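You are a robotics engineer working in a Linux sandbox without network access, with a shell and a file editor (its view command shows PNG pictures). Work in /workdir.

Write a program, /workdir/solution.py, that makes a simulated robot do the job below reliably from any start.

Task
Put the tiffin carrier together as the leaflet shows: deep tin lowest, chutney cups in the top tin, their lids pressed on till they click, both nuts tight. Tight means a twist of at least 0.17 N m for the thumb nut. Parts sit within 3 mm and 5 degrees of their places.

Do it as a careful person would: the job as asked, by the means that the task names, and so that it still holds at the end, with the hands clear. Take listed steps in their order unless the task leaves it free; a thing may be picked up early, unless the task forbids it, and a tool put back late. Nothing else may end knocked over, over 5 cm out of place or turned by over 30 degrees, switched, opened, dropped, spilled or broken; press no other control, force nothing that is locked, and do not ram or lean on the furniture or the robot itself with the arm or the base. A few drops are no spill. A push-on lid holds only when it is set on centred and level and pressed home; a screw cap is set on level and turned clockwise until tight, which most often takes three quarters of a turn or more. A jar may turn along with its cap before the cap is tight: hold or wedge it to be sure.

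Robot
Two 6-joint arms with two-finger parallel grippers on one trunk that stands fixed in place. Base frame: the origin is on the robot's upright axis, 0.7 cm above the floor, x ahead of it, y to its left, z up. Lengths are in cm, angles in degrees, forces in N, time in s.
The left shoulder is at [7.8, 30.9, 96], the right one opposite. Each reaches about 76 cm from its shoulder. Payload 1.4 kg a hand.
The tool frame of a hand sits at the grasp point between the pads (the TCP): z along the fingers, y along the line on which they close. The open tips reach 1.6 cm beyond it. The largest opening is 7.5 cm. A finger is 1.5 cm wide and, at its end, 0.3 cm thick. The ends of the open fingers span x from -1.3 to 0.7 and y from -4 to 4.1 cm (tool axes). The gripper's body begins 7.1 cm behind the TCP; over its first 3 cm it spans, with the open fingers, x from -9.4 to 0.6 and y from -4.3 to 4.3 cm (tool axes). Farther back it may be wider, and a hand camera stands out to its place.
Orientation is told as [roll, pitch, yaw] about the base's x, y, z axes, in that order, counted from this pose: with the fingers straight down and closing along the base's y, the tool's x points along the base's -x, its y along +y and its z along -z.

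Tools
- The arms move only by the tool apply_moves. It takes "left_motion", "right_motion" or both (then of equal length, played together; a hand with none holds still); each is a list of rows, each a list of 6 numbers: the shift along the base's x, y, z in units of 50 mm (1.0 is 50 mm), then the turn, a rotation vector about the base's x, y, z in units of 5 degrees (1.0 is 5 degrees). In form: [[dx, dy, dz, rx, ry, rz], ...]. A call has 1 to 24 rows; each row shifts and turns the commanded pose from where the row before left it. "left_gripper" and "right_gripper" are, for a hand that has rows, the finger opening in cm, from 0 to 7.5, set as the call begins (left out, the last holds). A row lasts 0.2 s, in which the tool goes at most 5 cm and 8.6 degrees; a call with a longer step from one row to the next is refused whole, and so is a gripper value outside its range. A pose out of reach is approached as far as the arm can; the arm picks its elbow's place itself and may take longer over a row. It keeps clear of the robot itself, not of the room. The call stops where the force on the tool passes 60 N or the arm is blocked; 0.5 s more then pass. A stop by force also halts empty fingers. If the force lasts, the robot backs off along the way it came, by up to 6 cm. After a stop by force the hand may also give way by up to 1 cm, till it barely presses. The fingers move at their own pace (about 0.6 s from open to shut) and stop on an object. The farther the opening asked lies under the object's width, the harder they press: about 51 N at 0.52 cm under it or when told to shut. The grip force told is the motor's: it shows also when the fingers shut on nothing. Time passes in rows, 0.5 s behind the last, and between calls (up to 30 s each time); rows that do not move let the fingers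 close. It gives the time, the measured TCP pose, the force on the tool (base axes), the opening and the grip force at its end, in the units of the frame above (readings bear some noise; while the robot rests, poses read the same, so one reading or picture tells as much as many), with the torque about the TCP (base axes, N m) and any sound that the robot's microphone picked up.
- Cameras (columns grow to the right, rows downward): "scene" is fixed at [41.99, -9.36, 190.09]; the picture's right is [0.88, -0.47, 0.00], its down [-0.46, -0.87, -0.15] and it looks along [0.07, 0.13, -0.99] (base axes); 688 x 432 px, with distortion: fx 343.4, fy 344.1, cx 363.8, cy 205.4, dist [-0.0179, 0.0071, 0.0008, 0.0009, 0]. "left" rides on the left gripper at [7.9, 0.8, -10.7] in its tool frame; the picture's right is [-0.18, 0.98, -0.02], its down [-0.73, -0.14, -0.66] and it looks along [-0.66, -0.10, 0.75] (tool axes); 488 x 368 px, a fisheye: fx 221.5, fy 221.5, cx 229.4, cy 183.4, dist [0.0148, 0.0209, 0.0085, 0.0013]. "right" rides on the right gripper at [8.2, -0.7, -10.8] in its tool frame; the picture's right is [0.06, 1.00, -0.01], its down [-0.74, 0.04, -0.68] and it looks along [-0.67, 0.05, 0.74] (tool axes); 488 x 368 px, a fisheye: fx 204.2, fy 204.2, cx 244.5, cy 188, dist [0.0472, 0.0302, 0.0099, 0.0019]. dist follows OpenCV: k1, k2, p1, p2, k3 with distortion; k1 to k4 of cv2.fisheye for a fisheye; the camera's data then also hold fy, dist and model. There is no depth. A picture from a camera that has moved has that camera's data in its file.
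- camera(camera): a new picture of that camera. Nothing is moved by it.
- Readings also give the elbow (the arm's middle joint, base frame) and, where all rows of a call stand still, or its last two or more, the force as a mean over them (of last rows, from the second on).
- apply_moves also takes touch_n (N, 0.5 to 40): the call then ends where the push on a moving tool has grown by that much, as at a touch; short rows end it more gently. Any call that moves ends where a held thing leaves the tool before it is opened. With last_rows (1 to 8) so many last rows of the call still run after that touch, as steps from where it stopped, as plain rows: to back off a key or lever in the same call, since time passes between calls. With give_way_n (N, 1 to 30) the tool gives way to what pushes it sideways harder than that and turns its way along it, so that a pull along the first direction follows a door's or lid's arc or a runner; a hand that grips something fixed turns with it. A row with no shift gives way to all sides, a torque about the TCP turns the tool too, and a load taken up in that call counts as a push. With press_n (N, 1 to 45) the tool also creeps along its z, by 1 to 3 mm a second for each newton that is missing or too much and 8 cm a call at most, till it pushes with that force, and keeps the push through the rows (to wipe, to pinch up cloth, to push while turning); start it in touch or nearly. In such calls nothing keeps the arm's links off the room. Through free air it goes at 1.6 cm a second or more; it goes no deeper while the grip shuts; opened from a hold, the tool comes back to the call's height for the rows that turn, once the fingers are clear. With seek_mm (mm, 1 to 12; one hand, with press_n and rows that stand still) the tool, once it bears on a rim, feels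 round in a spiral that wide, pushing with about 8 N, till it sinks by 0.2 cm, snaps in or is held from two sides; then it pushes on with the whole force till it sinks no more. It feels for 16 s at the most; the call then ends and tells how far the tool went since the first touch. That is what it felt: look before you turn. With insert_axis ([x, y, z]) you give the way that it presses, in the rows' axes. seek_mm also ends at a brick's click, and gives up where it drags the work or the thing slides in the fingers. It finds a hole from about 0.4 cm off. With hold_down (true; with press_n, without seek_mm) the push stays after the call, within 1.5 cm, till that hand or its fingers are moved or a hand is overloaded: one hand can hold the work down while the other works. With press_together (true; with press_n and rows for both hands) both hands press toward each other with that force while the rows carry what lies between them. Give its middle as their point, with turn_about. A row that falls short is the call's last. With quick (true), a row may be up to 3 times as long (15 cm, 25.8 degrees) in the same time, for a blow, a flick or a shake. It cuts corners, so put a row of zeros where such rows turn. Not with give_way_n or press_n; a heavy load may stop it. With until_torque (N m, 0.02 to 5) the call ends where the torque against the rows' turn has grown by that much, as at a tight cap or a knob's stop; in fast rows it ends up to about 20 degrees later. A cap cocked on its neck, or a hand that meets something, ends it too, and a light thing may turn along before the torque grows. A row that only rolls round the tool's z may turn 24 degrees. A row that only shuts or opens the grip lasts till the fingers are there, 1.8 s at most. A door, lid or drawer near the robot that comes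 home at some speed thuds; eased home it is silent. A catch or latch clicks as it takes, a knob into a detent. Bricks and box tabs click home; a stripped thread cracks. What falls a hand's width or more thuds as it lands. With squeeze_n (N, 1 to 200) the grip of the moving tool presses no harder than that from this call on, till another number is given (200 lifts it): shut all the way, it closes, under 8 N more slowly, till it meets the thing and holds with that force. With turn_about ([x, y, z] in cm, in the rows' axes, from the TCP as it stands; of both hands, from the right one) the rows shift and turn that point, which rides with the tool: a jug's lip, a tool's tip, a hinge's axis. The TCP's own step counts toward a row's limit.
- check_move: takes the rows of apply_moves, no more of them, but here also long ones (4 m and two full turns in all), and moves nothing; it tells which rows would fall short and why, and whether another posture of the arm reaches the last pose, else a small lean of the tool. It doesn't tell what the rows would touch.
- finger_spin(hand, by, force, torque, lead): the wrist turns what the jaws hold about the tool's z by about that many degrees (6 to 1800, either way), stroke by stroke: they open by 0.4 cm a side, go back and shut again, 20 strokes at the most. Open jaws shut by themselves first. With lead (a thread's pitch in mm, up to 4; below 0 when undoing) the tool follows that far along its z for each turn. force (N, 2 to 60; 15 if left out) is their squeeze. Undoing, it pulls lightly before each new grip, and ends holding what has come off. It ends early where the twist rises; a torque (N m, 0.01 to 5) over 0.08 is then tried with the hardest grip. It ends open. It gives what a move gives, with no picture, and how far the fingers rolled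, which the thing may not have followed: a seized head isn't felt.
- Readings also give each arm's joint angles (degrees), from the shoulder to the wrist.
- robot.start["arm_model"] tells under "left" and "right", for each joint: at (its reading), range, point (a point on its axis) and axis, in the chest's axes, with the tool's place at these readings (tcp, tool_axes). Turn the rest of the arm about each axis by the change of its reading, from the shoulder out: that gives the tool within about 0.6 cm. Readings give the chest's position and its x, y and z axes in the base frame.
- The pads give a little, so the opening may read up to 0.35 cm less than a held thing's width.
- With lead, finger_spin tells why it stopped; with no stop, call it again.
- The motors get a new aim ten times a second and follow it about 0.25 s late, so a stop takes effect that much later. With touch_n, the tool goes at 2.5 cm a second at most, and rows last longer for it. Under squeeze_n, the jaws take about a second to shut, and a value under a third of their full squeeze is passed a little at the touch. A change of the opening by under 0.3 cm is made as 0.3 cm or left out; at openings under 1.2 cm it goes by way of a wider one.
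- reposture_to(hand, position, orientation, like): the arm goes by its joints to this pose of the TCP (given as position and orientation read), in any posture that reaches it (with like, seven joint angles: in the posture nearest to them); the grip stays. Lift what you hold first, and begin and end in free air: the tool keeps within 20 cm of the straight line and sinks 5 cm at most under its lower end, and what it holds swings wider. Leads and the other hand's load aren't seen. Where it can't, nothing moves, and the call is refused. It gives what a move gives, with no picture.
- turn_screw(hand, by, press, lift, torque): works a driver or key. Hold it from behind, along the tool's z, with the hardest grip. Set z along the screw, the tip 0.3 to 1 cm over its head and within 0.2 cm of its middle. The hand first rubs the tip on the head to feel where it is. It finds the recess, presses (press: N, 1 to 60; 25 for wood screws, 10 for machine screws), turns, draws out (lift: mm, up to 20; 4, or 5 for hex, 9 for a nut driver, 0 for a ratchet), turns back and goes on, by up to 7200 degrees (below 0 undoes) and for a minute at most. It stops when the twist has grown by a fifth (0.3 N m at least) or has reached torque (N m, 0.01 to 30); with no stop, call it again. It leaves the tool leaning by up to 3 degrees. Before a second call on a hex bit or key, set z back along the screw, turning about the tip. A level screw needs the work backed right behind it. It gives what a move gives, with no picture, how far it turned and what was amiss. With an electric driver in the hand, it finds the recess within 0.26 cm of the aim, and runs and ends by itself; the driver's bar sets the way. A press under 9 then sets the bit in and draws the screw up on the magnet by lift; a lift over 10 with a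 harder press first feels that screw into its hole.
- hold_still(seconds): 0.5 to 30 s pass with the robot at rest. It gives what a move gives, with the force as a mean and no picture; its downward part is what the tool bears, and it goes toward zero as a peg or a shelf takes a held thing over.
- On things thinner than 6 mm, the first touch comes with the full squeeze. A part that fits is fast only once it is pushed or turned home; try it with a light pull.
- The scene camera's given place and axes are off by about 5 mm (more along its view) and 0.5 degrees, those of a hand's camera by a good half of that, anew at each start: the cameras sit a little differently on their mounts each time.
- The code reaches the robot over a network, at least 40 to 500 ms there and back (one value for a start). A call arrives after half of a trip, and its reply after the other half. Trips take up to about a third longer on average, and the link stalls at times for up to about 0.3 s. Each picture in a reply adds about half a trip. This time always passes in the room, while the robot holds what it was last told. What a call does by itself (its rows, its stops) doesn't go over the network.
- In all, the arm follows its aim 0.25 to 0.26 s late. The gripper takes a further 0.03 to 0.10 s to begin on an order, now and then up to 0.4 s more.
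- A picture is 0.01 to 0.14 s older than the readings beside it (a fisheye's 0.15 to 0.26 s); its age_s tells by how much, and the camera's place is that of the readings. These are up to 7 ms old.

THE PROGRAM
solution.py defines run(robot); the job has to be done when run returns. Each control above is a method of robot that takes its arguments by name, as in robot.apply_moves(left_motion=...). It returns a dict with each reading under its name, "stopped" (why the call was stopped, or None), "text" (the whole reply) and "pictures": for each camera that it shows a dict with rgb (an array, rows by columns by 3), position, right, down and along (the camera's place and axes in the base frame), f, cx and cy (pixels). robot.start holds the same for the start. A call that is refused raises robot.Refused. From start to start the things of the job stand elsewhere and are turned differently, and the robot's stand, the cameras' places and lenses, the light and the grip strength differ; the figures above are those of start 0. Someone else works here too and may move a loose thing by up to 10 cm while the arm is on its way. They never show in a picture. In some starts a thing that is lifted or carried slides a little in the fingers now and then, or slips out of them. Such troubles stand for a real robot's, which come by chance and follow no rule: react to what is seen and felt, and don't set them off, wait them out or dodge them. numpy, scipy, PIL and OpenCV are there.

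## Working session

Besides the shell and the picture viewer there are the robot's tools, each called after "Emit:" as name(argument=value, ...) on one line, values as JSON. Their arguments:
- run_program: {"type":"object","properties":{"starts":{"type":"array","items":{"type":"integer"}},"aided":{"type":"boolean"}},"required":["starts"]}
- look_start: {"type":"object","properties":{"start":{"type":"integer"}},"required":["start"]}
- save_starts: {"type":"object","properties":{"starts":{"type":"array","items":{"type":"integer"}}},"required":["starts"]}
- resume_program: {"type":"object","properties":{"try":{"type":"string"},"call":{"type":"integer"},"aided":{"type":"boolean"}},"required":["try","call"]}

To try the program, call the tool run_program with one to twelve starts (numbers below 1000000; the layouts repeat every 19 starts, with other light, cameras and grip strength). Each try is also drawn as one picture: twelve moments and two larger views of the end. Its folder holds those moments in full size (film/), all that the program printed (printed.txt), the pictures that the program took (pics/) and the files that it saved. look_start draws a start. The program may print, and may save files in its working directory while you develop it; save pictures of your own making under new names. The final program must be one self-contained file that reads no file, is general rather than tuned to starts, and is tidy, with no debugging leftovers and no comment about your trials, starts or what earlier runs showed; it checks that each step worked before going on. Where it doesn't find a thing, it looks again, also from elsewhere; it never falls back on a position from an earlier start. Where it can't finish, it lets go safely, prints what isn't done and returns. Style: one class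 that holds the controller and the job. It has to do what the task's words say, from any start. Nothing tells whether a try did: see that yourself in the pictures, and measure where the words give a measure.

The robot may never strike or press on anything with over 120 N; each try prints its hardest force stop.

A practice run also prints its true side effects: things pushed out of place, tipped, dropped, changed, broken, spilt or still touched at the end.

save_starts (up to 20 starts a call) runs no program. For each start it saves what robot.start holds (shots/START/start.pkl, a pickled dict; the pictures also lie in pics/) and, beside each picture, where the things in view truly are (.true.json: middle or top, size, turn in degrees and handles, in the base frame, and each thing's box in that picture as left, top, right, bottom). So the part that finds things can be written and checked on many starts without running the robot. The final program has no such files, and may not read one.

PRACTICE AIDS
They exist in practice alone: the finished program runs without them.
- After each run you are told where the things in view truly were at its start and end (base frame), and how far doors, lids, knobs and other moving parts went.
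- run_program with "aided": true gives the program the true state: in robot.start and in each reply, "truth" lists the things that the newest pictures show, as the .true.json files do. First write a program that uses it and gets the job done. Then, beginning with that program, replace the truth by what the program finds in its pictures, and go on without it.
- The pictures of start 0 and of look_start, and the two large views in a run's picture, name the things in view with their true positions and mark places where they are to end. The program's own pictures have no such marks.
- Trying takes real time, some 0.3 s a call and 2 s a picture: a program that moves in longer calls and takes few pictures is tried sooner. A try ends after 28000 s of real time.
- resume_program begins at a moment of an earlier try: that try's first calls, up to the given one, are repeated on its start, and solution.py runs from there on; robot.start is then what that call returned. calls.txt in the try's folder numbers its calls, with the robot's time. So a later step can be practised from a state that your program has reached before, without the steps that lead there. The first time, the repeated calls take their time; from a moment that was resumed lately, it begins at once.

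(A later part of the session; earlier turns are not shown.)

```bash
cd /workdir && cat src/j_screw.py src/k_job.py src/z_run.py
```

```text
    # ------------------------------------------------------------ turning the nuts

    def plan_stroke(self, arm, nut, screens):
        """The tool's poses along the widest clockwise stroke, in the frame's axes and counted from the nut."""
        centre, obstacles = self.where(nut)[:3, 3], self.obstacles([nut])
        tip = centre + (self.scale * HEIGHT['nut'] - 0.85) * UP
        points, best, best_worth = self.surface(arm, NUT_OPENING), [], -math.inf
        shanks = points[points[:, 2] < 0]  # these must not brush the handle, which would jump off the other rod
        for tilt in TILTS:
            stroke = []
            for azimuth in bearing(centre - arm.foot) + np.arange(90, -91, -STROKE_STEP):
                tool = tip_pose(tip, azimuth, tilt)
                free = (self.spare(arm, tool) > 5 and self.clearance(carry(tool, shanks), obstacles, HANDLE_GAP) >= HANDLE_GAP
                        and self.clearance(carry(tool, points[::4]), screens, HAND_GAP) >= HAND_GAP)
                stroke = stroke + [inverse(self.nut_axes(nut)) @ tool] if free else []
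                worth = min(len(stroke), 47) - tilt / 4
                if len(stroke) > 12 and worth > best_worth:
                    best, best_worth = stroke[-47:], worth
        if not best:
            raise Trouble('there is no room to turn a nut')
        return best[1 - len(best) % 2:]

    def nut_axes(self, nut):
        return self.where(self.frame) @ pose(nut.local[:3, 3])

    def rod(self, arm, z):
        """A point of the rod on an arm's side, in the frame's axes."""
        return self.scale * np.array([math.copysign(SPAN, -arm.mirror * self.where(self.frame)[1, 0]), 0, z])

    def plan_hold(self, arm, screens):
        """The tool's pose, in the frame's axes, at a tin's lug on the arm's side and far from the screens."""
        frame, obstacles, best = self.where(self.frame), self.surroundings(arm)[:-2], None
        for tin, aside, tilt in itertools.product(TINS[:2], range(-24, 25, 6), (50, 57, 65, 75)):
            lug = carry(frame, self.rod(arm, STACK[tin] + MARKS[tin][0, 2] - 0.1))
            tool = hand_pose(lug, bearing(frame[:3, 3] - lug) + aside, tilt) @ pose([0.15, 0, -0.95])
            if min(self.spare(arm, tool), self.spare(arm, tool @ pose(-4 * UP))) > 5:
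                points = carry(tool, self.surface(arm, LUG_OPENING))
                room = self.clearance(points, obstacles, 1)
                cost = (aside / 12) ** 2 + 0.3 / (room + 0.01) + np.mean([20 / (self.clearance(points, [each], 10) + 0.1)
                                                                          for each in screens])
                if room > 0.03 and (best is None or cost < best[0]):
                    best = cost, inverse(frame) @ tool
        if best is None:
            raise Trouble('no hand can hold the carrier')
        return best[1]

    def hold_carrier(self, arm, screens):
        """Takes the carrier by a lug, and turns it square to the robot."""
        hold = self.plan_hold(arm, screens)
        self.set_fingers(arm, LUG_OPENING)
        self.travel(arm, self.where(self.frame) @ hold @ pose(-4 * UP))
        arm.way_back = -4.5 * self.where(arm)[:3, 2]
        for back in (2.2, 1.0, 0.0):
            if back:
                self.check_carrier(self.look([arm]))
            self.home_in(arm, self.where(self.frame) @ hold @ pose(-back * UP))
        self.set_fingers(arm, 0, squeeze_n=200)
        if abs(arm.width - 2 * TIN.lug) > 0.45:
            raise Trouble('the fingers missed the lug')
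        frame = self.where(self.frame)
        askew = wrapped(bearing(frame[:3, 3]) - bearing(frame[:3, 1]), 180)
        if abs(askew) > 6:
            self.glide(arm, frame @ level([0, 0, 0], askew) @ inverse(frame) @ self.where(arm), 0.3)
            self.relax(arm)
            self.frame.local = self.frame.local @ level([0, 0, 0], 0.7 * askew)
        self.check_carrier(self.look([arm]))

    def let_go(self, arm):
        """Frees a hand that holds on to something fixed."""
        self.relax(arm)
        self.set_fingers(arm, min(7.5, arm.width + 1.0))
        self.draw_back(arm)

    def twist(self, arm, centre):
        """The torque that a nut at this place puts up against being screwed down."""
        return (arm.moment + np.cross(self.where(arm)[:3, 3] - centre, arm.force) / 100)[2]

    def feel_stroke(self, arm, nut, aims, centre):
        """Turns a nut step by step until it is tight. Returns how many of the aims that took."""
        twists, done = [0.0] * 5, 0
        while not nut.fast and done < len(aims) - (1 if twists[-1] > SNUG else 7):
            steps = 1 if twists[-1] > SNUG else 3
            self.send(arm, aims[done + 1:done + steps + 1])
            done += steps
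            twists.append(self.twist(arm, centre))
            nut.fast = min(twists[-2:]) > TIGHT or min(twists[-5:]) > 0.75 * TIGHT
        return done

    def screw(self, arm, nut, turns):
        """Screws down a nut until it has made so many turns or is tight, while the other hand holds the carrier."""
        holder = self.other(arm)
        if nut.fast or nut.turned >= turns:
            return
        self.clear_hands()
        self.hold_carrier(holder, [obstacle(self.nut_axes(nut) @ tool, hand_tubes(NUT_OPENING, arm.mount))
                                   for tool in self.plan_stroke(arm, nut, [])[::6]])
        stroke = self.plan_stroke(arm, nut, self.surroundings(arm)[-2:])
        done = len(stroke) // 2
        self.set_fingers(arm, NUT_OPENING)
        self.travel(arm, self.within_reach(arm, shifted(self.nut_axes(nut) @ stroke[done], 3 * UP)))
        arm.way_back = 3 * UP
        views = self.look(self.arms)
        self.check_carrier(views)
        if not self.seated(nut, views):
            raise Trouble('a nut is off its rod')
        axes = home = self.nut_axes(nut)
        for height in (1.2, 0):
            self.home_in(arm, shifted(axes @ stroke[done], height * UP), 0.2)
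        for _ in range(60):
            self.aim_anew(arm)
            self.send(arm, [self.reading_for(arm, shifted(axes @ tool, 0.15 * UP)) for tool in stroke[:done + 1:2][::-1]])
            self.check_carrier(self.look([arm]))
            axes = self.nut_axes(nut)
            self.home_in(arm, axes @ stroke[0], 0.2)
            # Each stroke drags the carrier a little, so it also leads it back.
            homeward = np.linspace(0, 0.6, len(stroke))[:, None] * (home - axes)[:3, 3] * [1, 1, 0]
            aims = [self.reading_for(arm, shifted(axes @ tool, back - 0.1 * UP)) for tool, back in zip(stroke, homeward)]
            if nut.turned < FREE_TURNS:
                self.set_fingers(arm, 0, squeeze_n=20)
                self.send(arm, aims[2::2])
                done = len(aims) - 1
            else:
                self.set_fingers(arm, 0, squeeze_n=200)
                done = self.feel_stroke(arm, nut, aims, axes[:3, 3])
            if not self.grips(arm, nut):
                nut.fast = False
                raise Trouble('the fingers slipped off a nut')
            nut.turned += done * STROKE_STEP / 360
            sunk = np.clip(PITCH * done * STROKE_STEP / 360, 0, max(0.0, nut.local[2, 3] - self.scale * STACK['nut']))
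            nut.local = shifted(nut.local, -sunk * UP)
            if nut.fast or nut.turned >= turns:
                break
            self.relax(arm)
            self.set_fingers(arm, NUT_OPENING)
        else:
            raise Trouble('a nut does not get tight')
        self.loosen(nut, spreads(0, 0.15, 0, 0))
        self.relax(holder)
        self.let_go(arm)
        self.let_go(holder)
        self.check_carrier(self.look(self.arms))

    # ------------------------------------------------------------ the job

    def place_frame(self):
        """Stands the frame near the robot and square to it, where the arms press hardest and have most room to turn."""
        even = self.evenness() * (self.wood < 0)
        free = (even > 6.8) & (self.inland > 9.5) & (self.inland < 30)
        for side in (SPAN, -SPAN):
            free &= on_grid(even, GRID + [0, side, 0]) > 2.2
        for part in self.kit[1:]:
            if RADIUS[part.kind] > 5:
                free &= norm((GRID - self.where(part)[:3, 3])[..., :2]) > 17
        here = self.where(self.frame)[:3, 3] * [1, 1, 0]
        spot = min([here, *GRID[free]], key=lambda spot: norm((spot - HANDY) * [1, 0.4, 0]))
        if norm(spot - here) < 3:
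            return
        for part in self.kit[1:]:
            if RADIUS[part.kind] < 5 and norm((self.where(part)[:3, 3] - spot)[:2]) < 13.5:
                places = self.free_places(part, [spot + [4, -14, 0]], [spot, here])
                if not self.relocate(part, [all_round(place) for place in places]):
                    return
        self.relocate(self.frame, [[level(spot + self.table * UP, bearing(spot) + side) for side in (90, -90)]])
        place = self.where(self.frame)
        self.assume(self.frame, None, level([*place[:2, 3], self.table], bearing(place[:3, 0])), spreads(9, 0.15, 0.15, 90))

    def thread(self, kind):
        """Lowers a tin, the tiffin's lid or the handle over the rods."""
        seats = all_round(self.scale * STACK[kind] * UP, 180)
        if kind == 'top tin':  # one ring for a cup goes toward the robot
            seats = [min(seats, key=lambda seat: carry(self.where(self.frame) @ seat, seat_places()[2])[0])]
        free = HEIGHT['frame'] - STACK[kind]
        self.mount(kind, seats, self.scale * (free - MARKS[kind][0, 2] + 0.2), self.scale * free + 2.2)

    def cup_place(self, index):
        tin = self.kit[KIT.index('top tin')]
        return carry(tin.local, self.scale * (seat_places()[index] + TIN.floor * UP))

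    def put_cup(self, index):
        self.mount('cup', all_round(self.cup_place(index)), 0.55, 6.3)

    def close_cup(self, index):
        place = self.nearest('cup', self.cup_place(index)).local[:3, 3] + self.scale * CAP.rest * UP
        lid = self.mount('cup lid', all_round(place, 7.5), 0.62, 3.9)
        if not lid.fast:
            self.press(lid)
        if not lid.fast:
            lid.askew = True
            raise Trouble('a cup lid does not click')

    def start_nut(self, arm, turns):
        self.screw(arm, self.mount('nut', all_round(self.rod(arm, NUT.rest)), 0.6, 2.5), turns)

    def tighten_nut(self, arm):
        nut = self.nearest('nut', self.rod(arm, 0))
        nut.fast = False
        self.screw(arm, nut, math.inf)

    def empty_hands(self):
        """Gets both hands free, and puts down what they hold."""
        for arm in self.arms:
            if arm.load and not self.grips(arm, arm.load):
                self.forget(arm.load)
                arm.load = None
            if arm.way_back is not None and not arm.load:
                self.let_go(arm)
        for arm in self.arms:
            if arm.load:
                self.draw_back(arm)
                self.park(self.other(arm))
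                self.put_aside(arm, [self.where(arm.load)[:3, 3], arm.foot + [30, 0, 0]])
        self.clear_hands()

    def attempt(self, step):
        """Does a step, and after a mishap sorts things out and tries again. Tells whether it got done."""
        for count in range(6):
            try:
                if count:
                    self.empty_hands()
                    self.survey()
                step()
                return True
            except (Trouble, self.robot.Refused) as trouble:
                print(f'Setback: {trouble}')
        return False

    def assemble(self):
        steps = [('finding the parts', self.survey), ('placing the frame', self.place_frame)]
        steps += [(kind, partial(self.thread, kind)) for kind in TINS]
        steps += [(f'cup {3 - index}', partial(self.put_cup, index)) for index in (2, 1, 0)]
        steps += [(f'lid of cup {3 - index}', partial(self.close_cup, index)) for index in (2, 1, 0)]
        steps += [(kind, partial(self.thread, kind)) for kind in ('tiffin lid', 'handle')]
        # A nut that is driven home alone levers the handle up, so the first one is only run down.
        steps += [('left nut', partial(self.start_nut, self.left, FREE_TURNS)),
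                  ('right nut', partial(self.start_nut, self.right, math.inf))]
        steps += [(f'tightening the {arm.name} nut', partial(self.tighten_nut, arm)) for arm in self.arms]
        while steps and self.attempt(steps[0][1]):
            steps.pop(0)
        self.attempt(self.empty_hands)
        print('Not done: ' + ', '.join(name for name, _ in steps) if steps else 'The tiffin carrier is put together.')


def run(robot):
    TiffinAssembler(robot).assemble()
```

```bash
cd /workdir && cat src/a_math.py src/b_shapes.py
```

```text
"""Put a tiffin carrier together with two arms.

One Gaussian estimate holds the arms' errors, the cameras' places and the pose of every part. Each
picture improves it by fitting the parts' outlines. Grasps and paths are planned on that estimate,
and every step is checked by eye or by feel before the next one begins.
Lengths are in cm. Angles are in degrees, except in twists, which are in radians.
"""
import itertools
import math
from functools import partial
from types import SimpleNamespace as Record

import cv2
import numpy as np
from scipy.spatial.transform import Rotation

DEG = math.pi / 180
UP = np.array([0.0, 0.0, 1.0])
FINGERS_DOWN = np.diag([-1.0, 1.0, -1.0])


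# ---------------------------------------------------------------- poses

def turn(vector):
    return cv2.Rodrigues(np.array(vector, float))[0]


def turn_vector(rotation):
    return Rotation.from_matrix(rotation).as_rotvec()


def pose(place=(0, 0, 0), rotation=None):
    result = np.eye(4)
    result[:3, 3] = place
    if rotation is not None:
        result[:3, :3] = rotation
    return result


def level(place, yaw=0.0):
    return pose(place, turn(UP * yaw * DEG))


def all_round(place, step=15):
    return [level(place, yaw) for yaw in np.arange(0, 360, step)]


def nudge(twist):
    return pose(twist[:3], turn(twist[3:6]))


def inverse(frame):
    return pose(-frame[:3, 3] @ frame[:3, :3], frame[:3, :3].T)


def carry(frame, points):
    return np.asarray(points) @ frame[:3, :3].T + frame[:3, 3]


def shifted(frame, offset):
    return pose(frame[:3, 3] + offset, frame[:3, :3])


def gap(start, end):
    """The shift and the turn, both in base axes, that lead from one pose to another."""
    return np.r_[end[:3, 3] - start[:3, 3], turn_vector(end[:3, :3] @ start[:3, :3].T)]


def advanced(frame, step):
    return pose(frame[:3, 3] + step[:3], turn(step[3:]) @ frame[:3, :3])


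def adjoint(frame):
    """Maps a twist in the frame's own axes to a twist about the base's origin."""
    rotation = frame[:3, :3]
    result = np.zeros((6, 6))
    result[:3, :3] = result[3:, 3:] = rotation
    result[:3, 3:] = np.cross(frame[:3, 3], rotation.T).T
    return result


def norm(vectors):
    return np.linalg.norm(vectors, axis=-1)


def unit(vectors):
    return vectors / (norm(vectors)[..., None] + 1e-12)


def heading(azimuth):
    azimuth = np.asarray(azimuth) * DEG
    return np.stack([np.cos(azimuth), np.sin(azimuth), 0 * azimuth], -1)


def bearing(vector):
    return math.degrees(math.atan2(vector[1], vector[0]))


def wrapped(angle, period=360):
    return (angle + period / 2) % period - period / 2


def slant(frame):
    return math.degrees(math.acos(min(1.0, max(-1.0, frame[2, 2]))))


def hand_pose(place, azimuth, tilt, lean=0.0):
    """A hand that faces the azimuth, its fingers tilted forward and leaning to the left."""
    return pose(place, turn(UP * azimuth * DEG) @ turn([lean * DEG, 0, 0])
                @ turn([0, -tilt * DEG, 0]) @ FINGERS_DOWN)


def tip_pose(tip, azimuth, tilt, lean=0.0):
    """A hand with its fingertips at a point. A tilted finger reaches deepest with its near corner."""
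    return hand_pose(tip, azimuth, tilt, lean) @ pose([-min(FINGER_BACK, 0.1 + tilt / 45), 0, -FINGERTIP[2]])


def way_out(tool):
    """The steepest way up along the pads' faces, as the shift for 1 cm of height."""
    way = UP - tool[2, 1] * tool[:3, 1]
    return way / way[2]


# ---------------------------------------------------------------- arm kinematics

def forward(arm, angles):
    """The tool's pose at these joint angles, and a point and a direction of each joint's axis."""
    frame, points, axes = np.eye(4), [], []
    for point, axis, angle in zip(arm.points, arm.axes, angles - arm.at):
        point, axis = carry(frame, point), frame[:3, :3] @ axis
        rotation = turn(axis * angle * DEG)
        frame = pose(point - rotation @ point, rotation) @ frame
        points.append(point)
        axes.append(axis)
    return frame @ arm.tool_at, np.array(points), np.array(axes)


def measure_links(arm):
    """Reads the link lengths off the arm's model, in a posture that lays them all in one plane."""
    tool, points, axes = forward(arm, np.array([0.0, 0, 90, 90, 90, 0]))
    forearm = points[3] - points[2]
    arm.foot, arm.shoulder, arm.mirror = points[0], points[1], np.sign(axes[0, 2])
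    arm.upper, arm.lower = norm(points[2] - points[1]), norm(forearm)
    arm.crook = math.atan2(forearm[2], forearm[0])
    arm.drop = points[3, 2] - points[4, 2]
    arm.wrist = carry(inverse(tool), [points[5, 0], points[5, 1], points[4, 2]])


def joint_angles(arm, tool):
    """The joint angles for a tool pose, and how many degrees the elbow is from stretching out."""
    wrist = carry(tool, arm.wrist)
    swing = bearing(wrist - arm.foot)
    local = turn(UP * -swing * DEG) @ tool[:3, :3]
    pitch = math.atan2(local[0, 2], local[2, 2]) % (2 * math.pi)
    yaw = math.asin(min(1.0, max(-1.0, local[1, 2])))
    out = norm((wrist - arm.foot)[:2]) - (arm.shoulder - arm.foot)[0] - arm.drop * math.sin(pitch)
    rise = wrist[2] - arm.shoulder[2] - arm.drop * math.cos(pitch)
    cosine = (out ** 2 + rise ** 2 - arm.upper ** 2 - arm.lower ** 2) / (2 * arm.upper * arm.lower)
    bend = math.acos(min(1.0, max(-1.0, cosine)))
    lift = math.atan2(out, rise) - math.atan2(arm.lower * math.sin(bend), arm.upper + arm.lower * math.cos(bend))
    hinge = np.array([math.cos(pitch), 0, -math.sin(pitch)])
    roll = math.atan2(-hinge @ local[:, 1], hinge @ local[:, 0])
    elbow = bend + arm.crook
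    angles = np.array([swing * DEG * arm.mirror, lift, elbow, pitch - lift - elbow,
                       math.pi / 2 - yaw * arm.mirror, roll * arm.mirror]) / DEG
    return angles, bend / DEG - 18 - 500 * max(0.0, cosine - 1)


def lead(arm, angles, force, point):
    """How far the command has to lead the soft arm for it to exert this force at a point."""
    tool, points, axes = forward(arm, angles)
    torques = np.sum(np.cross(point - points, force) * axes, 1) / 100
    return gap(tool, forward(arm, angles + torques / STIFFNESS / DEG)[0])


def strain(step):
    """A lead of the command, as a share of the most that is asked of an arm."""
    return max(norm(step[:3]) / 21.5, norm(step[3:]) / DEG / 37)


def error_terms(angles, tool, points, axes):
    """What each joint's error may consist of: an offset, a wave over its turn, and sag."""
    weight = np.cross((tool[:3, 3] + points[5]) / 2 - points, -UP) / 50
    return np.hstack([np.diag(term) for term in (np.ones(6), np.sin(angles * DEG), np.cos(angles * DEG),
                                                 np.sum(weight * axes, 1))])


STIFFNESS = np.array([80, 80, 80, 10, 10, 10])  # of the joints, in N m a radian
ERROR_SPREADS = [0.1, 0.2, 0.2, 2.5, 0.8, 2.0] + 2 * [0.15, 0.2, 0.15, 0.2, 0.7, 0.2] + [0, 0.4, 0.4, 1.6, 1.0, 0]


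# ---------------------------------------------------------------- shapes of the parts and of the hand

SPAN = 6.95  # from the carrier's axis to a rod
TINS = ('deep tin', 'shallow tin', 'top tin')
LUGGED = TINS + ('tiffin lid',)
KIT = ('frame', 'top tin', 'tiffin lid', 'deep tin', 'shallow tin', 'handle') + 3 * ('cup lid',) + 3 * ('cup',) + 2 * ('nut',)
HEIGHT = {'frame': 16.0, 'deep tin': 5.6, 'shallow tin': 3.85, 'top tin': 5.0, 'tiffin lid': 2.48,
          'handle': 4.93, 'cup': 3.1, 'cup lid': 0.87, 'nut': 1.35}
# How high each part sits on the finished carrier.
STACK = {'deep tin': 0.95, 'shallow tin': 6.17, 'top tin': 9.67, 'tiffin lid': 14.1, 'handle': 14.87, 'nut': 15.2}
FRAME = Record(disc=5.8, top=1.27, rod=0.275, tab=1.14, tab_end=8.0, tab_top=0.3)
TIN = Record(rim=5.86, mouth=5.64, wall=5.76, foot=0.5, band=1.57, floor=0.7, lug_drop=0.78, lug=0.81, hole=0.37)
SEAT = Record(out=3.17, inner=2.03, outer=2.25, top=1.12)
LID = Record(rim=5.84, top=0.78, dish=4.33, dish_top=0.72, lug=0.85, lug_top=0.77, knob=0.9, plug=5.55)
HANDLE = Record(tab_top=0.32, half=1.01, hole=0.35, post=3.45, post_half=0.72, bar=0.68, bar_level=4.22)
CUP = Record(rim=1.95, mouth=1.78, wall=1.9)
CAP = Record(rim=2.13, foot=2.13, rest=2.58)
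NUT = Record(head=1.2, neck=0.5, boss=0.68, hole=0.37, rest=15.7)
# The points by which a part is lined up: the holes for the rods, or else its middle.
MARKS = {kind: np.array([[SPAN, 0, z], [-SPAN, 0, z]]) for kind, z in (
    *((tin, HEIGHT[tin] - TIN.lug_drop) for tin in TINS), ('tiffin lid', LID.lug_top), ('handle', HANDLE.tab_top))}
MARKS.update({kind: np.zeros((1, 3)) for kind in ('cup', 'cup lid', 'nut')})
# How wide a part is where it is held, and how hard it is squeezed.
GRIPS = {**dict.fromkeys(TINS, (0.27, 200)), 'frame': (0.5, 200), 'tiffin lid': (1.9, 200), 'handle': (1.5, 200),
         'cup': (3.8, 28), 'cup lid': (4.1, 14), 'nut': (2.4, 25)}
TILTS = (0, 10, 18, 25, 31, 37, 43, 49, 54)  # by which the fingers may point forward
NUT_OPENING, LUG_OPENING = 3.7, 2.6
PITCH = 0.1
FREE_TURNS = 4.0  # that a nut makes before it can meet the handle
STROKE_STEP = 3
# Twists as the arm feels them, in N m. They include its friction, and leave a margin over the 0.17 asked for.
SNUG, TIGHT = 0.18, 0.35
HAND_GAP, HANDLE_GAP = 4.0, 1.0  # that the hand at a nut keeps from the other hand and from the handle
# Pairs of to-and-fro strokes that free a part which has caught: x, y and yaw in its own axes.
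SHAKES = (((0, 0.3, 2.5), (0, -0.3, 2.5)), ((0.5, 0, 0), (0, 0.5, 0)), ((0.35, 0.35, 1.5), (0.35, -0.35, 1.5)))
RELEASE = 0.7  # by how much the fingers open to let go
# Cross-sections of a finger, as its z, its thickness and the x of its far edge.
FINGER = np.array([(1.55, 0.2, -0.55), (-1.4, 0.66, -2.9), (-5.13, 2.22, -5.9), (-6.4, 2.38, -7.0)])
FINGER_BACK = 0.74
FINGERTIP = np.array([0.3, 0, 1.55])


def arc(centre, radius, step, sign=0, middle=0.0, half=180.0):
    """Points and tangents of a level arc. Sign 1 tells that its inside is brighter, -1 its outside."""
    count = max(4, round(2 * half * DEG * round(radius, 1) / step))
    out = heading(middle + half * ((2 * np.arange(count) + 1) / count - 1))
    return np.asarray(centre) + radius * out, np.cross(UP, out), sign, 1.0


def line(start, end, step):
    start, run = np.array(start, float), np.subtract(end, start)
    count = max(2, round(round(float(norm(run)), 1) / step))
    return start + np.outer((np.arange(count) + 0.5) / count, run), np.tile(unit(run), (count, 1)), 0, 1.0


def flanks(start, end, radius, eye, step):
    """The two lines that bound a cylinder, seen from the eye."""
    start, end = np.array(start, float), np.array(end, float)
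    axis = unit(end - start)
    sight = eye - start - axis * ((eye - start) @ axis)
    near = min(0.9, radius / norm(sight))
    offsets = [radius * unit(near * unit(sight) + side * math.sqrt(1 - near ** 2) * np.cross(axis, unit(sight)))
               for side in (1, -1)]
    return [line(start + offset, end + offset, step) for offset in offsets]


def faint(edges, trust=0.35):
    """Marks edges that often fail to show, as where steel mirrors what lies around it."""
    return [(*edge[:3], trust) for edge in edges]


def seat_places():
    return SEAT.out * heading([30, 150, 270])


def outline(kind, eye, step):
    """The edges that a part may show to an eye, in the part's own axes."""
    facing, top = bearing(eye), HEIGHT[kind]
    sidelong = eye[2] - top < 0.22 * norm(eye)

    def rim(radius, z, sign=0):
        return arc([0, 0, z], radius, step, sign)

    def brim(outer, inner):
        """A bright ring, which from afar or from the side shows as a single edge."""
        if step > 0.42 or sidelong:
            return [arc([0, 0, top], (3 * outer + inner) / 4, step if sidelong else step / 2)]
        return [rim(outer, top, 1), rim(inner, top, -1)]

    def foot(radius, z, half=60):
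        return arc([0, 0, z], radius, step, 0, facing, half)

    def wall(radius, low, high):
        return flanks([0, 0, low], [0, 0, high], radius, eye, step)

    def lugs(z, radius, hole, half=115):
        return [edge for side in (1, -1) for edge in (
            arc([side * SPAN, 0, z], radius, 0.6 * step, 0, 90 - 90 * side, half),
            arc([side * SPAN, 0, z], hole, 0.6 * step))]

    if kind == 'frame':
        edges = [rim(FRAME.disc, FRAME.top)] + faint([foot(FRAME.disc, 0, 50)])
        for side in (1, -1):
            x, z = side * SPAN, FRAME.tab_top
            edges += flanks([x, 0, 1.2], [x, 0, 12], FRAME.rod, eye, 1.5 * step)
            edges += flanks([x, 0, 12], [x, 0, top - 0.1], FRAME.rod, eye, 0.7 * step)
            edges += [arc([x, 0, top], 0.8 * FRAME.rod, step, 0, bearing([x, 0, 0] - eye), 40),
                      line([side * FRAME.tab_end, -0.6, z], [side * FRAME.tab_end, 0.6, z], step)]
            edges += [line([side * 6, y, z], [side * 7.5, y, z], step) for y in (FRAME.tab, -FRAME.tab)]
        return edges
    if kind in TINS:
        edges = brim(TIN.rim, TIN.mouth) + lugs(top - TIN.lug_drop, TIN.lug, TIN.hole)
        edges += faint([foot(TIN.rim, top - TIN.band), arc([0, 0, 0.85], TIN.mouth, 2 * step, 0, facing + 180, 100)])
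        edges += faint([foot(TIN.wall, TIN.foot)], 0.5) + wall(TIN.wall, 0.7, top - TIN.band) + wall(TIN.rim, top - 1.4, top - 0.2)
        if kind == 'top tin':
            edges += faint([arc(seat + z * UP, radius, step, sign, bearing(eye - seat) + side, 85)
                            for seat in seat_places() for radius, z, sign, side in (
                                (SEAT.inner, SEAT.top, 1, 0), (SEAT.outer, TIN.floor, -1, 0),
                                (SEAT.inner, TIN.floor, 1, 180), (SEAT.outer, SEAT.top, -1, 180))])
        return edges
    if kind == 'tiffin lid':
        edges = [rim(LID.knob, top)] + wall(LID.knob, 1.5, top - 0.15) + lugs(LID.lug_top, LID.lug, TIN.hole)
        if eye[2] - LID.top < 0.1 * norm(eye):
            return edges + [arc(LID.top * UP, LID.rim, 2 * step), foot(LID.plug, 0)] + wall(LID.plug, 0, 0.5)
        return edges + [rim(LID.rim, LID.top), rim(LID.dish, LID.dish_top)]
    if kind == 'handle':
        z = HANDLE.tab_top
        edges = lugs(z, HANDLE.half, HANDLE.hole, 90)
        edges += flanks([-3.2, 0, HANDLE.bar_level], [3.2, 0, HANDLE.bar_level], HANDLE.bar, eye, step)
        for side, flank in itertools.product((1, -1), repeat=2):
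            x, y = side * HANDLE.post, flank * HANDLE.post_half
            edges += [line([side * 3.7, flank * HANDLE.half, z], [side * 6.3, flank * HANDLE.half, z], step),
                      line([x, y, 0.5], [x, y, top - 0.2], step), line([x, 0, top], [x, y, top], step)]
        return edges
    if kind == 'cup':
        return brim(CUP.rim, CUP.mouth) + faint([foot(CUP.wall, 0)] + wall(CUP.wall, 0.2, top - 0.3), 0.6)
    if kind == 'cup lid':
        return [rim(CAP.rim, top), foot(CAP.foot, 0, 70)] + wall(CAP.foot, 0.1, top - 0.1)
    return ([rim(NUT.head - 0.04, top), foot(NUT.head, NUT.neck, 70), rim(NUT.hole, top), foot(NUT.boss, 0)]
            + wall(NUT.head, NUT.neck, top))


def hallmark(kind):
    """The level edges by which a part is first noticed from above: its rim, or the handle's bar."""
    edges = outline(kind, 1000 * UP, 0.1)
    return edges[4:6] if kind == 'handle' else edges[:1]


def solids(kind):
    """A part as upright tubes: x, y, inner radius, outer radius, lowest z and highest z."""
    top = HEIGHT[kind]

    def pair(x, *tube):
        return [(x, 0, *tube), (-x, 0, *tube)]

    if kind == 'frame':
        tubes = [(0, 0, 0, 5.7, 0, 1.0)] + pair(SPAN, 0, FRAME.rod, 0, top) + pair(SPAN, 0, 1.05, 0, 0.25)
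    elif kind in TINS:
        tubes = [(0, 0, TIN.mouth, 5.74, TIN.foot, top - 0.03), (0, 0, 0, 5.4, 0, 0.55)]
        tubes += pair(SPAN, 0.4, 0.75, top - 1, top - 0.85)
    elif kind == 'tiffin lid':
        tubes = [(0, 0, 0, 5.7, 0, 0.65), (0, 0, 0, 0.8, 0.65, top - 0.05)] + pair(SPAN, 0.4, 0.75, 0.6, 0.72)
    elif kind == 'handle':
        tubes = [(x, 0, 0, 0.55, 3.7, 4.75) for x in np.linspace(-3, 3, 9)]
        tubes += [(x, y, 0, 0.15, 0, 4.8) for x in (3.45, -3.45) for y in (-0.5, -0.25, 0, 0.25, 0.5)]
        tubes += pair(4.5, 0, 0.9, 0, 0.25) + pair(5.7, 0, 0.9, 0, 0.25) + pair(SPAN, 0.4, 0.9, 0, 0.25)
    elif kind == 'cup':
        tubes = [(0, 0, 1.8, 1.87, 0, top - 0.03), (0, 0, 0, 1.8, 0, 0.1)]
    elif kind == 'cup lid':
        tubes = [(0, 0, 0, 2.08, 0, top - 0.05)]
    else:
        tubes = [(0, 0, 0, 1.17, NUT.neck, top - 0.03), (0, 0, 0, NUT.boss, 0, NUT.neck)]
    return np.array(tubes, float)


def skin(x, y, _, outer, low, high):
    """Points all over the outside of a tube."""
    return np.vstack([arc([x, y, z], outer, 0.6)[0] for z in np.linspace(low, high, 1 + round(high - low))])


SOLIDS = {kind: solids(kind) for kind in HEIGHT}
SKINS = {kind: [skin(*tube) for tube in tubes] for kind, tubes in SOLIDS.items()}
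RADIUS = {kind: np.max(norm(tubes[:, :2]) + tubes[:, 3]) for kind, tubes in SOLIDS.items()}


def hidden(points, eye, tubes):
    """Which points lie behind the tubes, seen from the eye."""
    sight = (eye - points)[:, None]
    start = points[:, None, :2] - tubes[:, :2]
    skip = 0.2 / norm(sight)
    inner, outer, low, high = tubes[:, 2:].T
    square, along = np.sum(sight[..., :2] ** 2, -1) + 1e-9, np.sum(start * sight[..., :2], -1)
    root = along ** 2 - square * (np.sum(start ** 2, -1) - outer ** 2)
    result = False
    for side in (1, -1):
        reach = (side * np.sqrt(root.clip(0)) - along) / square
        z = points[:, 2:] + reach * sight[..., 2]
        result = result | (root > 0) & (reach > skip) & (reach < 1) & (z > low) & (z < high)
    reach = (high - points[:, 2:]) / (sight[..., 2] + 1e-9)
    radius = norm(start + reach[..., None] * sight[..., :2])
    return np.any(result | (reach > skip) & (reach < 1) & (radius >= inner) & (radius < outer), 1)


def distance_to(points, tubes):
    """How far each point is from the nearest tube."""
    inner, outer, low, high = tubes[:, 2:].T
    radius = np.hypot(points[:, :1] - tubes[:, 0], points[:, 1:2] - tubes[:, 1])
    sideways = np.maximum(radius - outer, inner - radius).clip(0)
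    upright = np.maximum(points[:, 2:] - high, low - points[:, 2:]).clip(0)
    return np.hypot(sideways, upright).min(1)


def obstacle(frame, tubes):
    """Tubes at a pose, with a ball around them."""
    low, high = tubes[:, 4].min(), tubes[:, 5].max()
    radius = math.hypot((high - low) / 2, np.max(norm(tubes[:, :2]) + tubes[:, 3]))
    return inverse(frame), tubes, carry(frame, (low + high) / 2 * UP), radius


def finger_outline(width, eye):
    """The fingers' edges as their own camera sees them, in the tool's axes."""
    edges = []
    for side in (1, -1):
        back = [[FINGER_BACK, side * (width / 2 + y), z] for y, z in ((0.22, 1.05), (0.66, -1.4), (2.22, -5.13))]
        edges += [line(start, end, 0.25) for start, end in zip(back, back[1:])]
        edges.append(line([FINGER_BACK, side * width / 2, 1.3], [FINGER_BACK, side * (width / 2 + 0.15), 1.3], 1))
        if width > 3.5 and width / 2 - side * eye[1] > 1:
            edges.append(line([-1.2, side * (width / 2 - 0.05), 0.43], [-4.9, side * (width / 2 + 0.17), -3.63], 0.3))
    return edges


def hand_blocks(width, mount):
    """The hand as blocks in the tool's axes, each given by its corners, indexed along its three sides."""
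    def box(xs, ys, zs):
        return np.array(list(itertools.product(xs, ys, zs)), float).reshape(2, 2, 2, 3)

    blocks = [np.array([[[[x, side * (width / 2 + y), z] for y in (0, thick)] for x in (FINGER_BACK, far)]
                        for z, thick, far in sections])
              for side in (1, -1) for sections in zip(FINGER, FINGER[1:])]
    blocks += [box((-9.4, 0.7), (-4.4, 4.4), (-6.6, -10)), box((-7.6, -1.2), (-3.2, 3.2), (-10, -20)),
               box((-9.5, 0.7), (-5.2, 5.2), (-18, -30))]
    camera = carry(mount, box((-1.3, 1.3), (-1.3, 1.3), (-2.4, 0.2)))
    stalk = box((0, 1), (-0.5, 0.5), (-0.5, 0.5))
    stalk[0] += [-1.5, 0, -12.2]
    stalk[1] += camera.mean((0, 1, 2)) - [1, 0, 0]
    return blocks + [camera, stalk]


def hand_tubes(width, mount):
    """The hand and its wrist, more roughly, as tubes along the tool's z."""
    tubes = [(x, side * (width / 2 + y), 0, radius, low, high) for side in (1, -1) for x, y, radius, low, high in (
        (-0.3, 0.1, 0.9, -1, 1.6), (-1.2, 0.3, 1.7, -3.5, -1), (-2.5, 0.6, 3.0, -6.6, -3.5))]
    x, y, z = mount[:3, 3]
    return np.array(tubes + [(-4.4, 0, 0, 6.0, -10, -6.6), (-4.4, 0, 0, 4.0, -14, -10), (-4.4, 0, 0, 6.5, -28, -14),
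                             (x + 0.7, y, 0, 1.8, z - 2.5, z + 1), (x / 2, y, 0, x / 2, z - 2, z - 0.5)])


def block_surface(corners, spacing):
    """Points on the faces of a block."""
    counts = [2 + int(norm(np.diff(corners, axis=axis)).max() / spacing) for axis in range(3)]
    weights = [np.linspace([1, 0], [0, 1], count) for count in counts]
    outside = np.ones(counts, bool)
    outside[1:-1, 1:-1, 1:-1] = False
    return np.einsum('ai,bj,ck,ijkd->abcd', *weights, corners)[outside]
```

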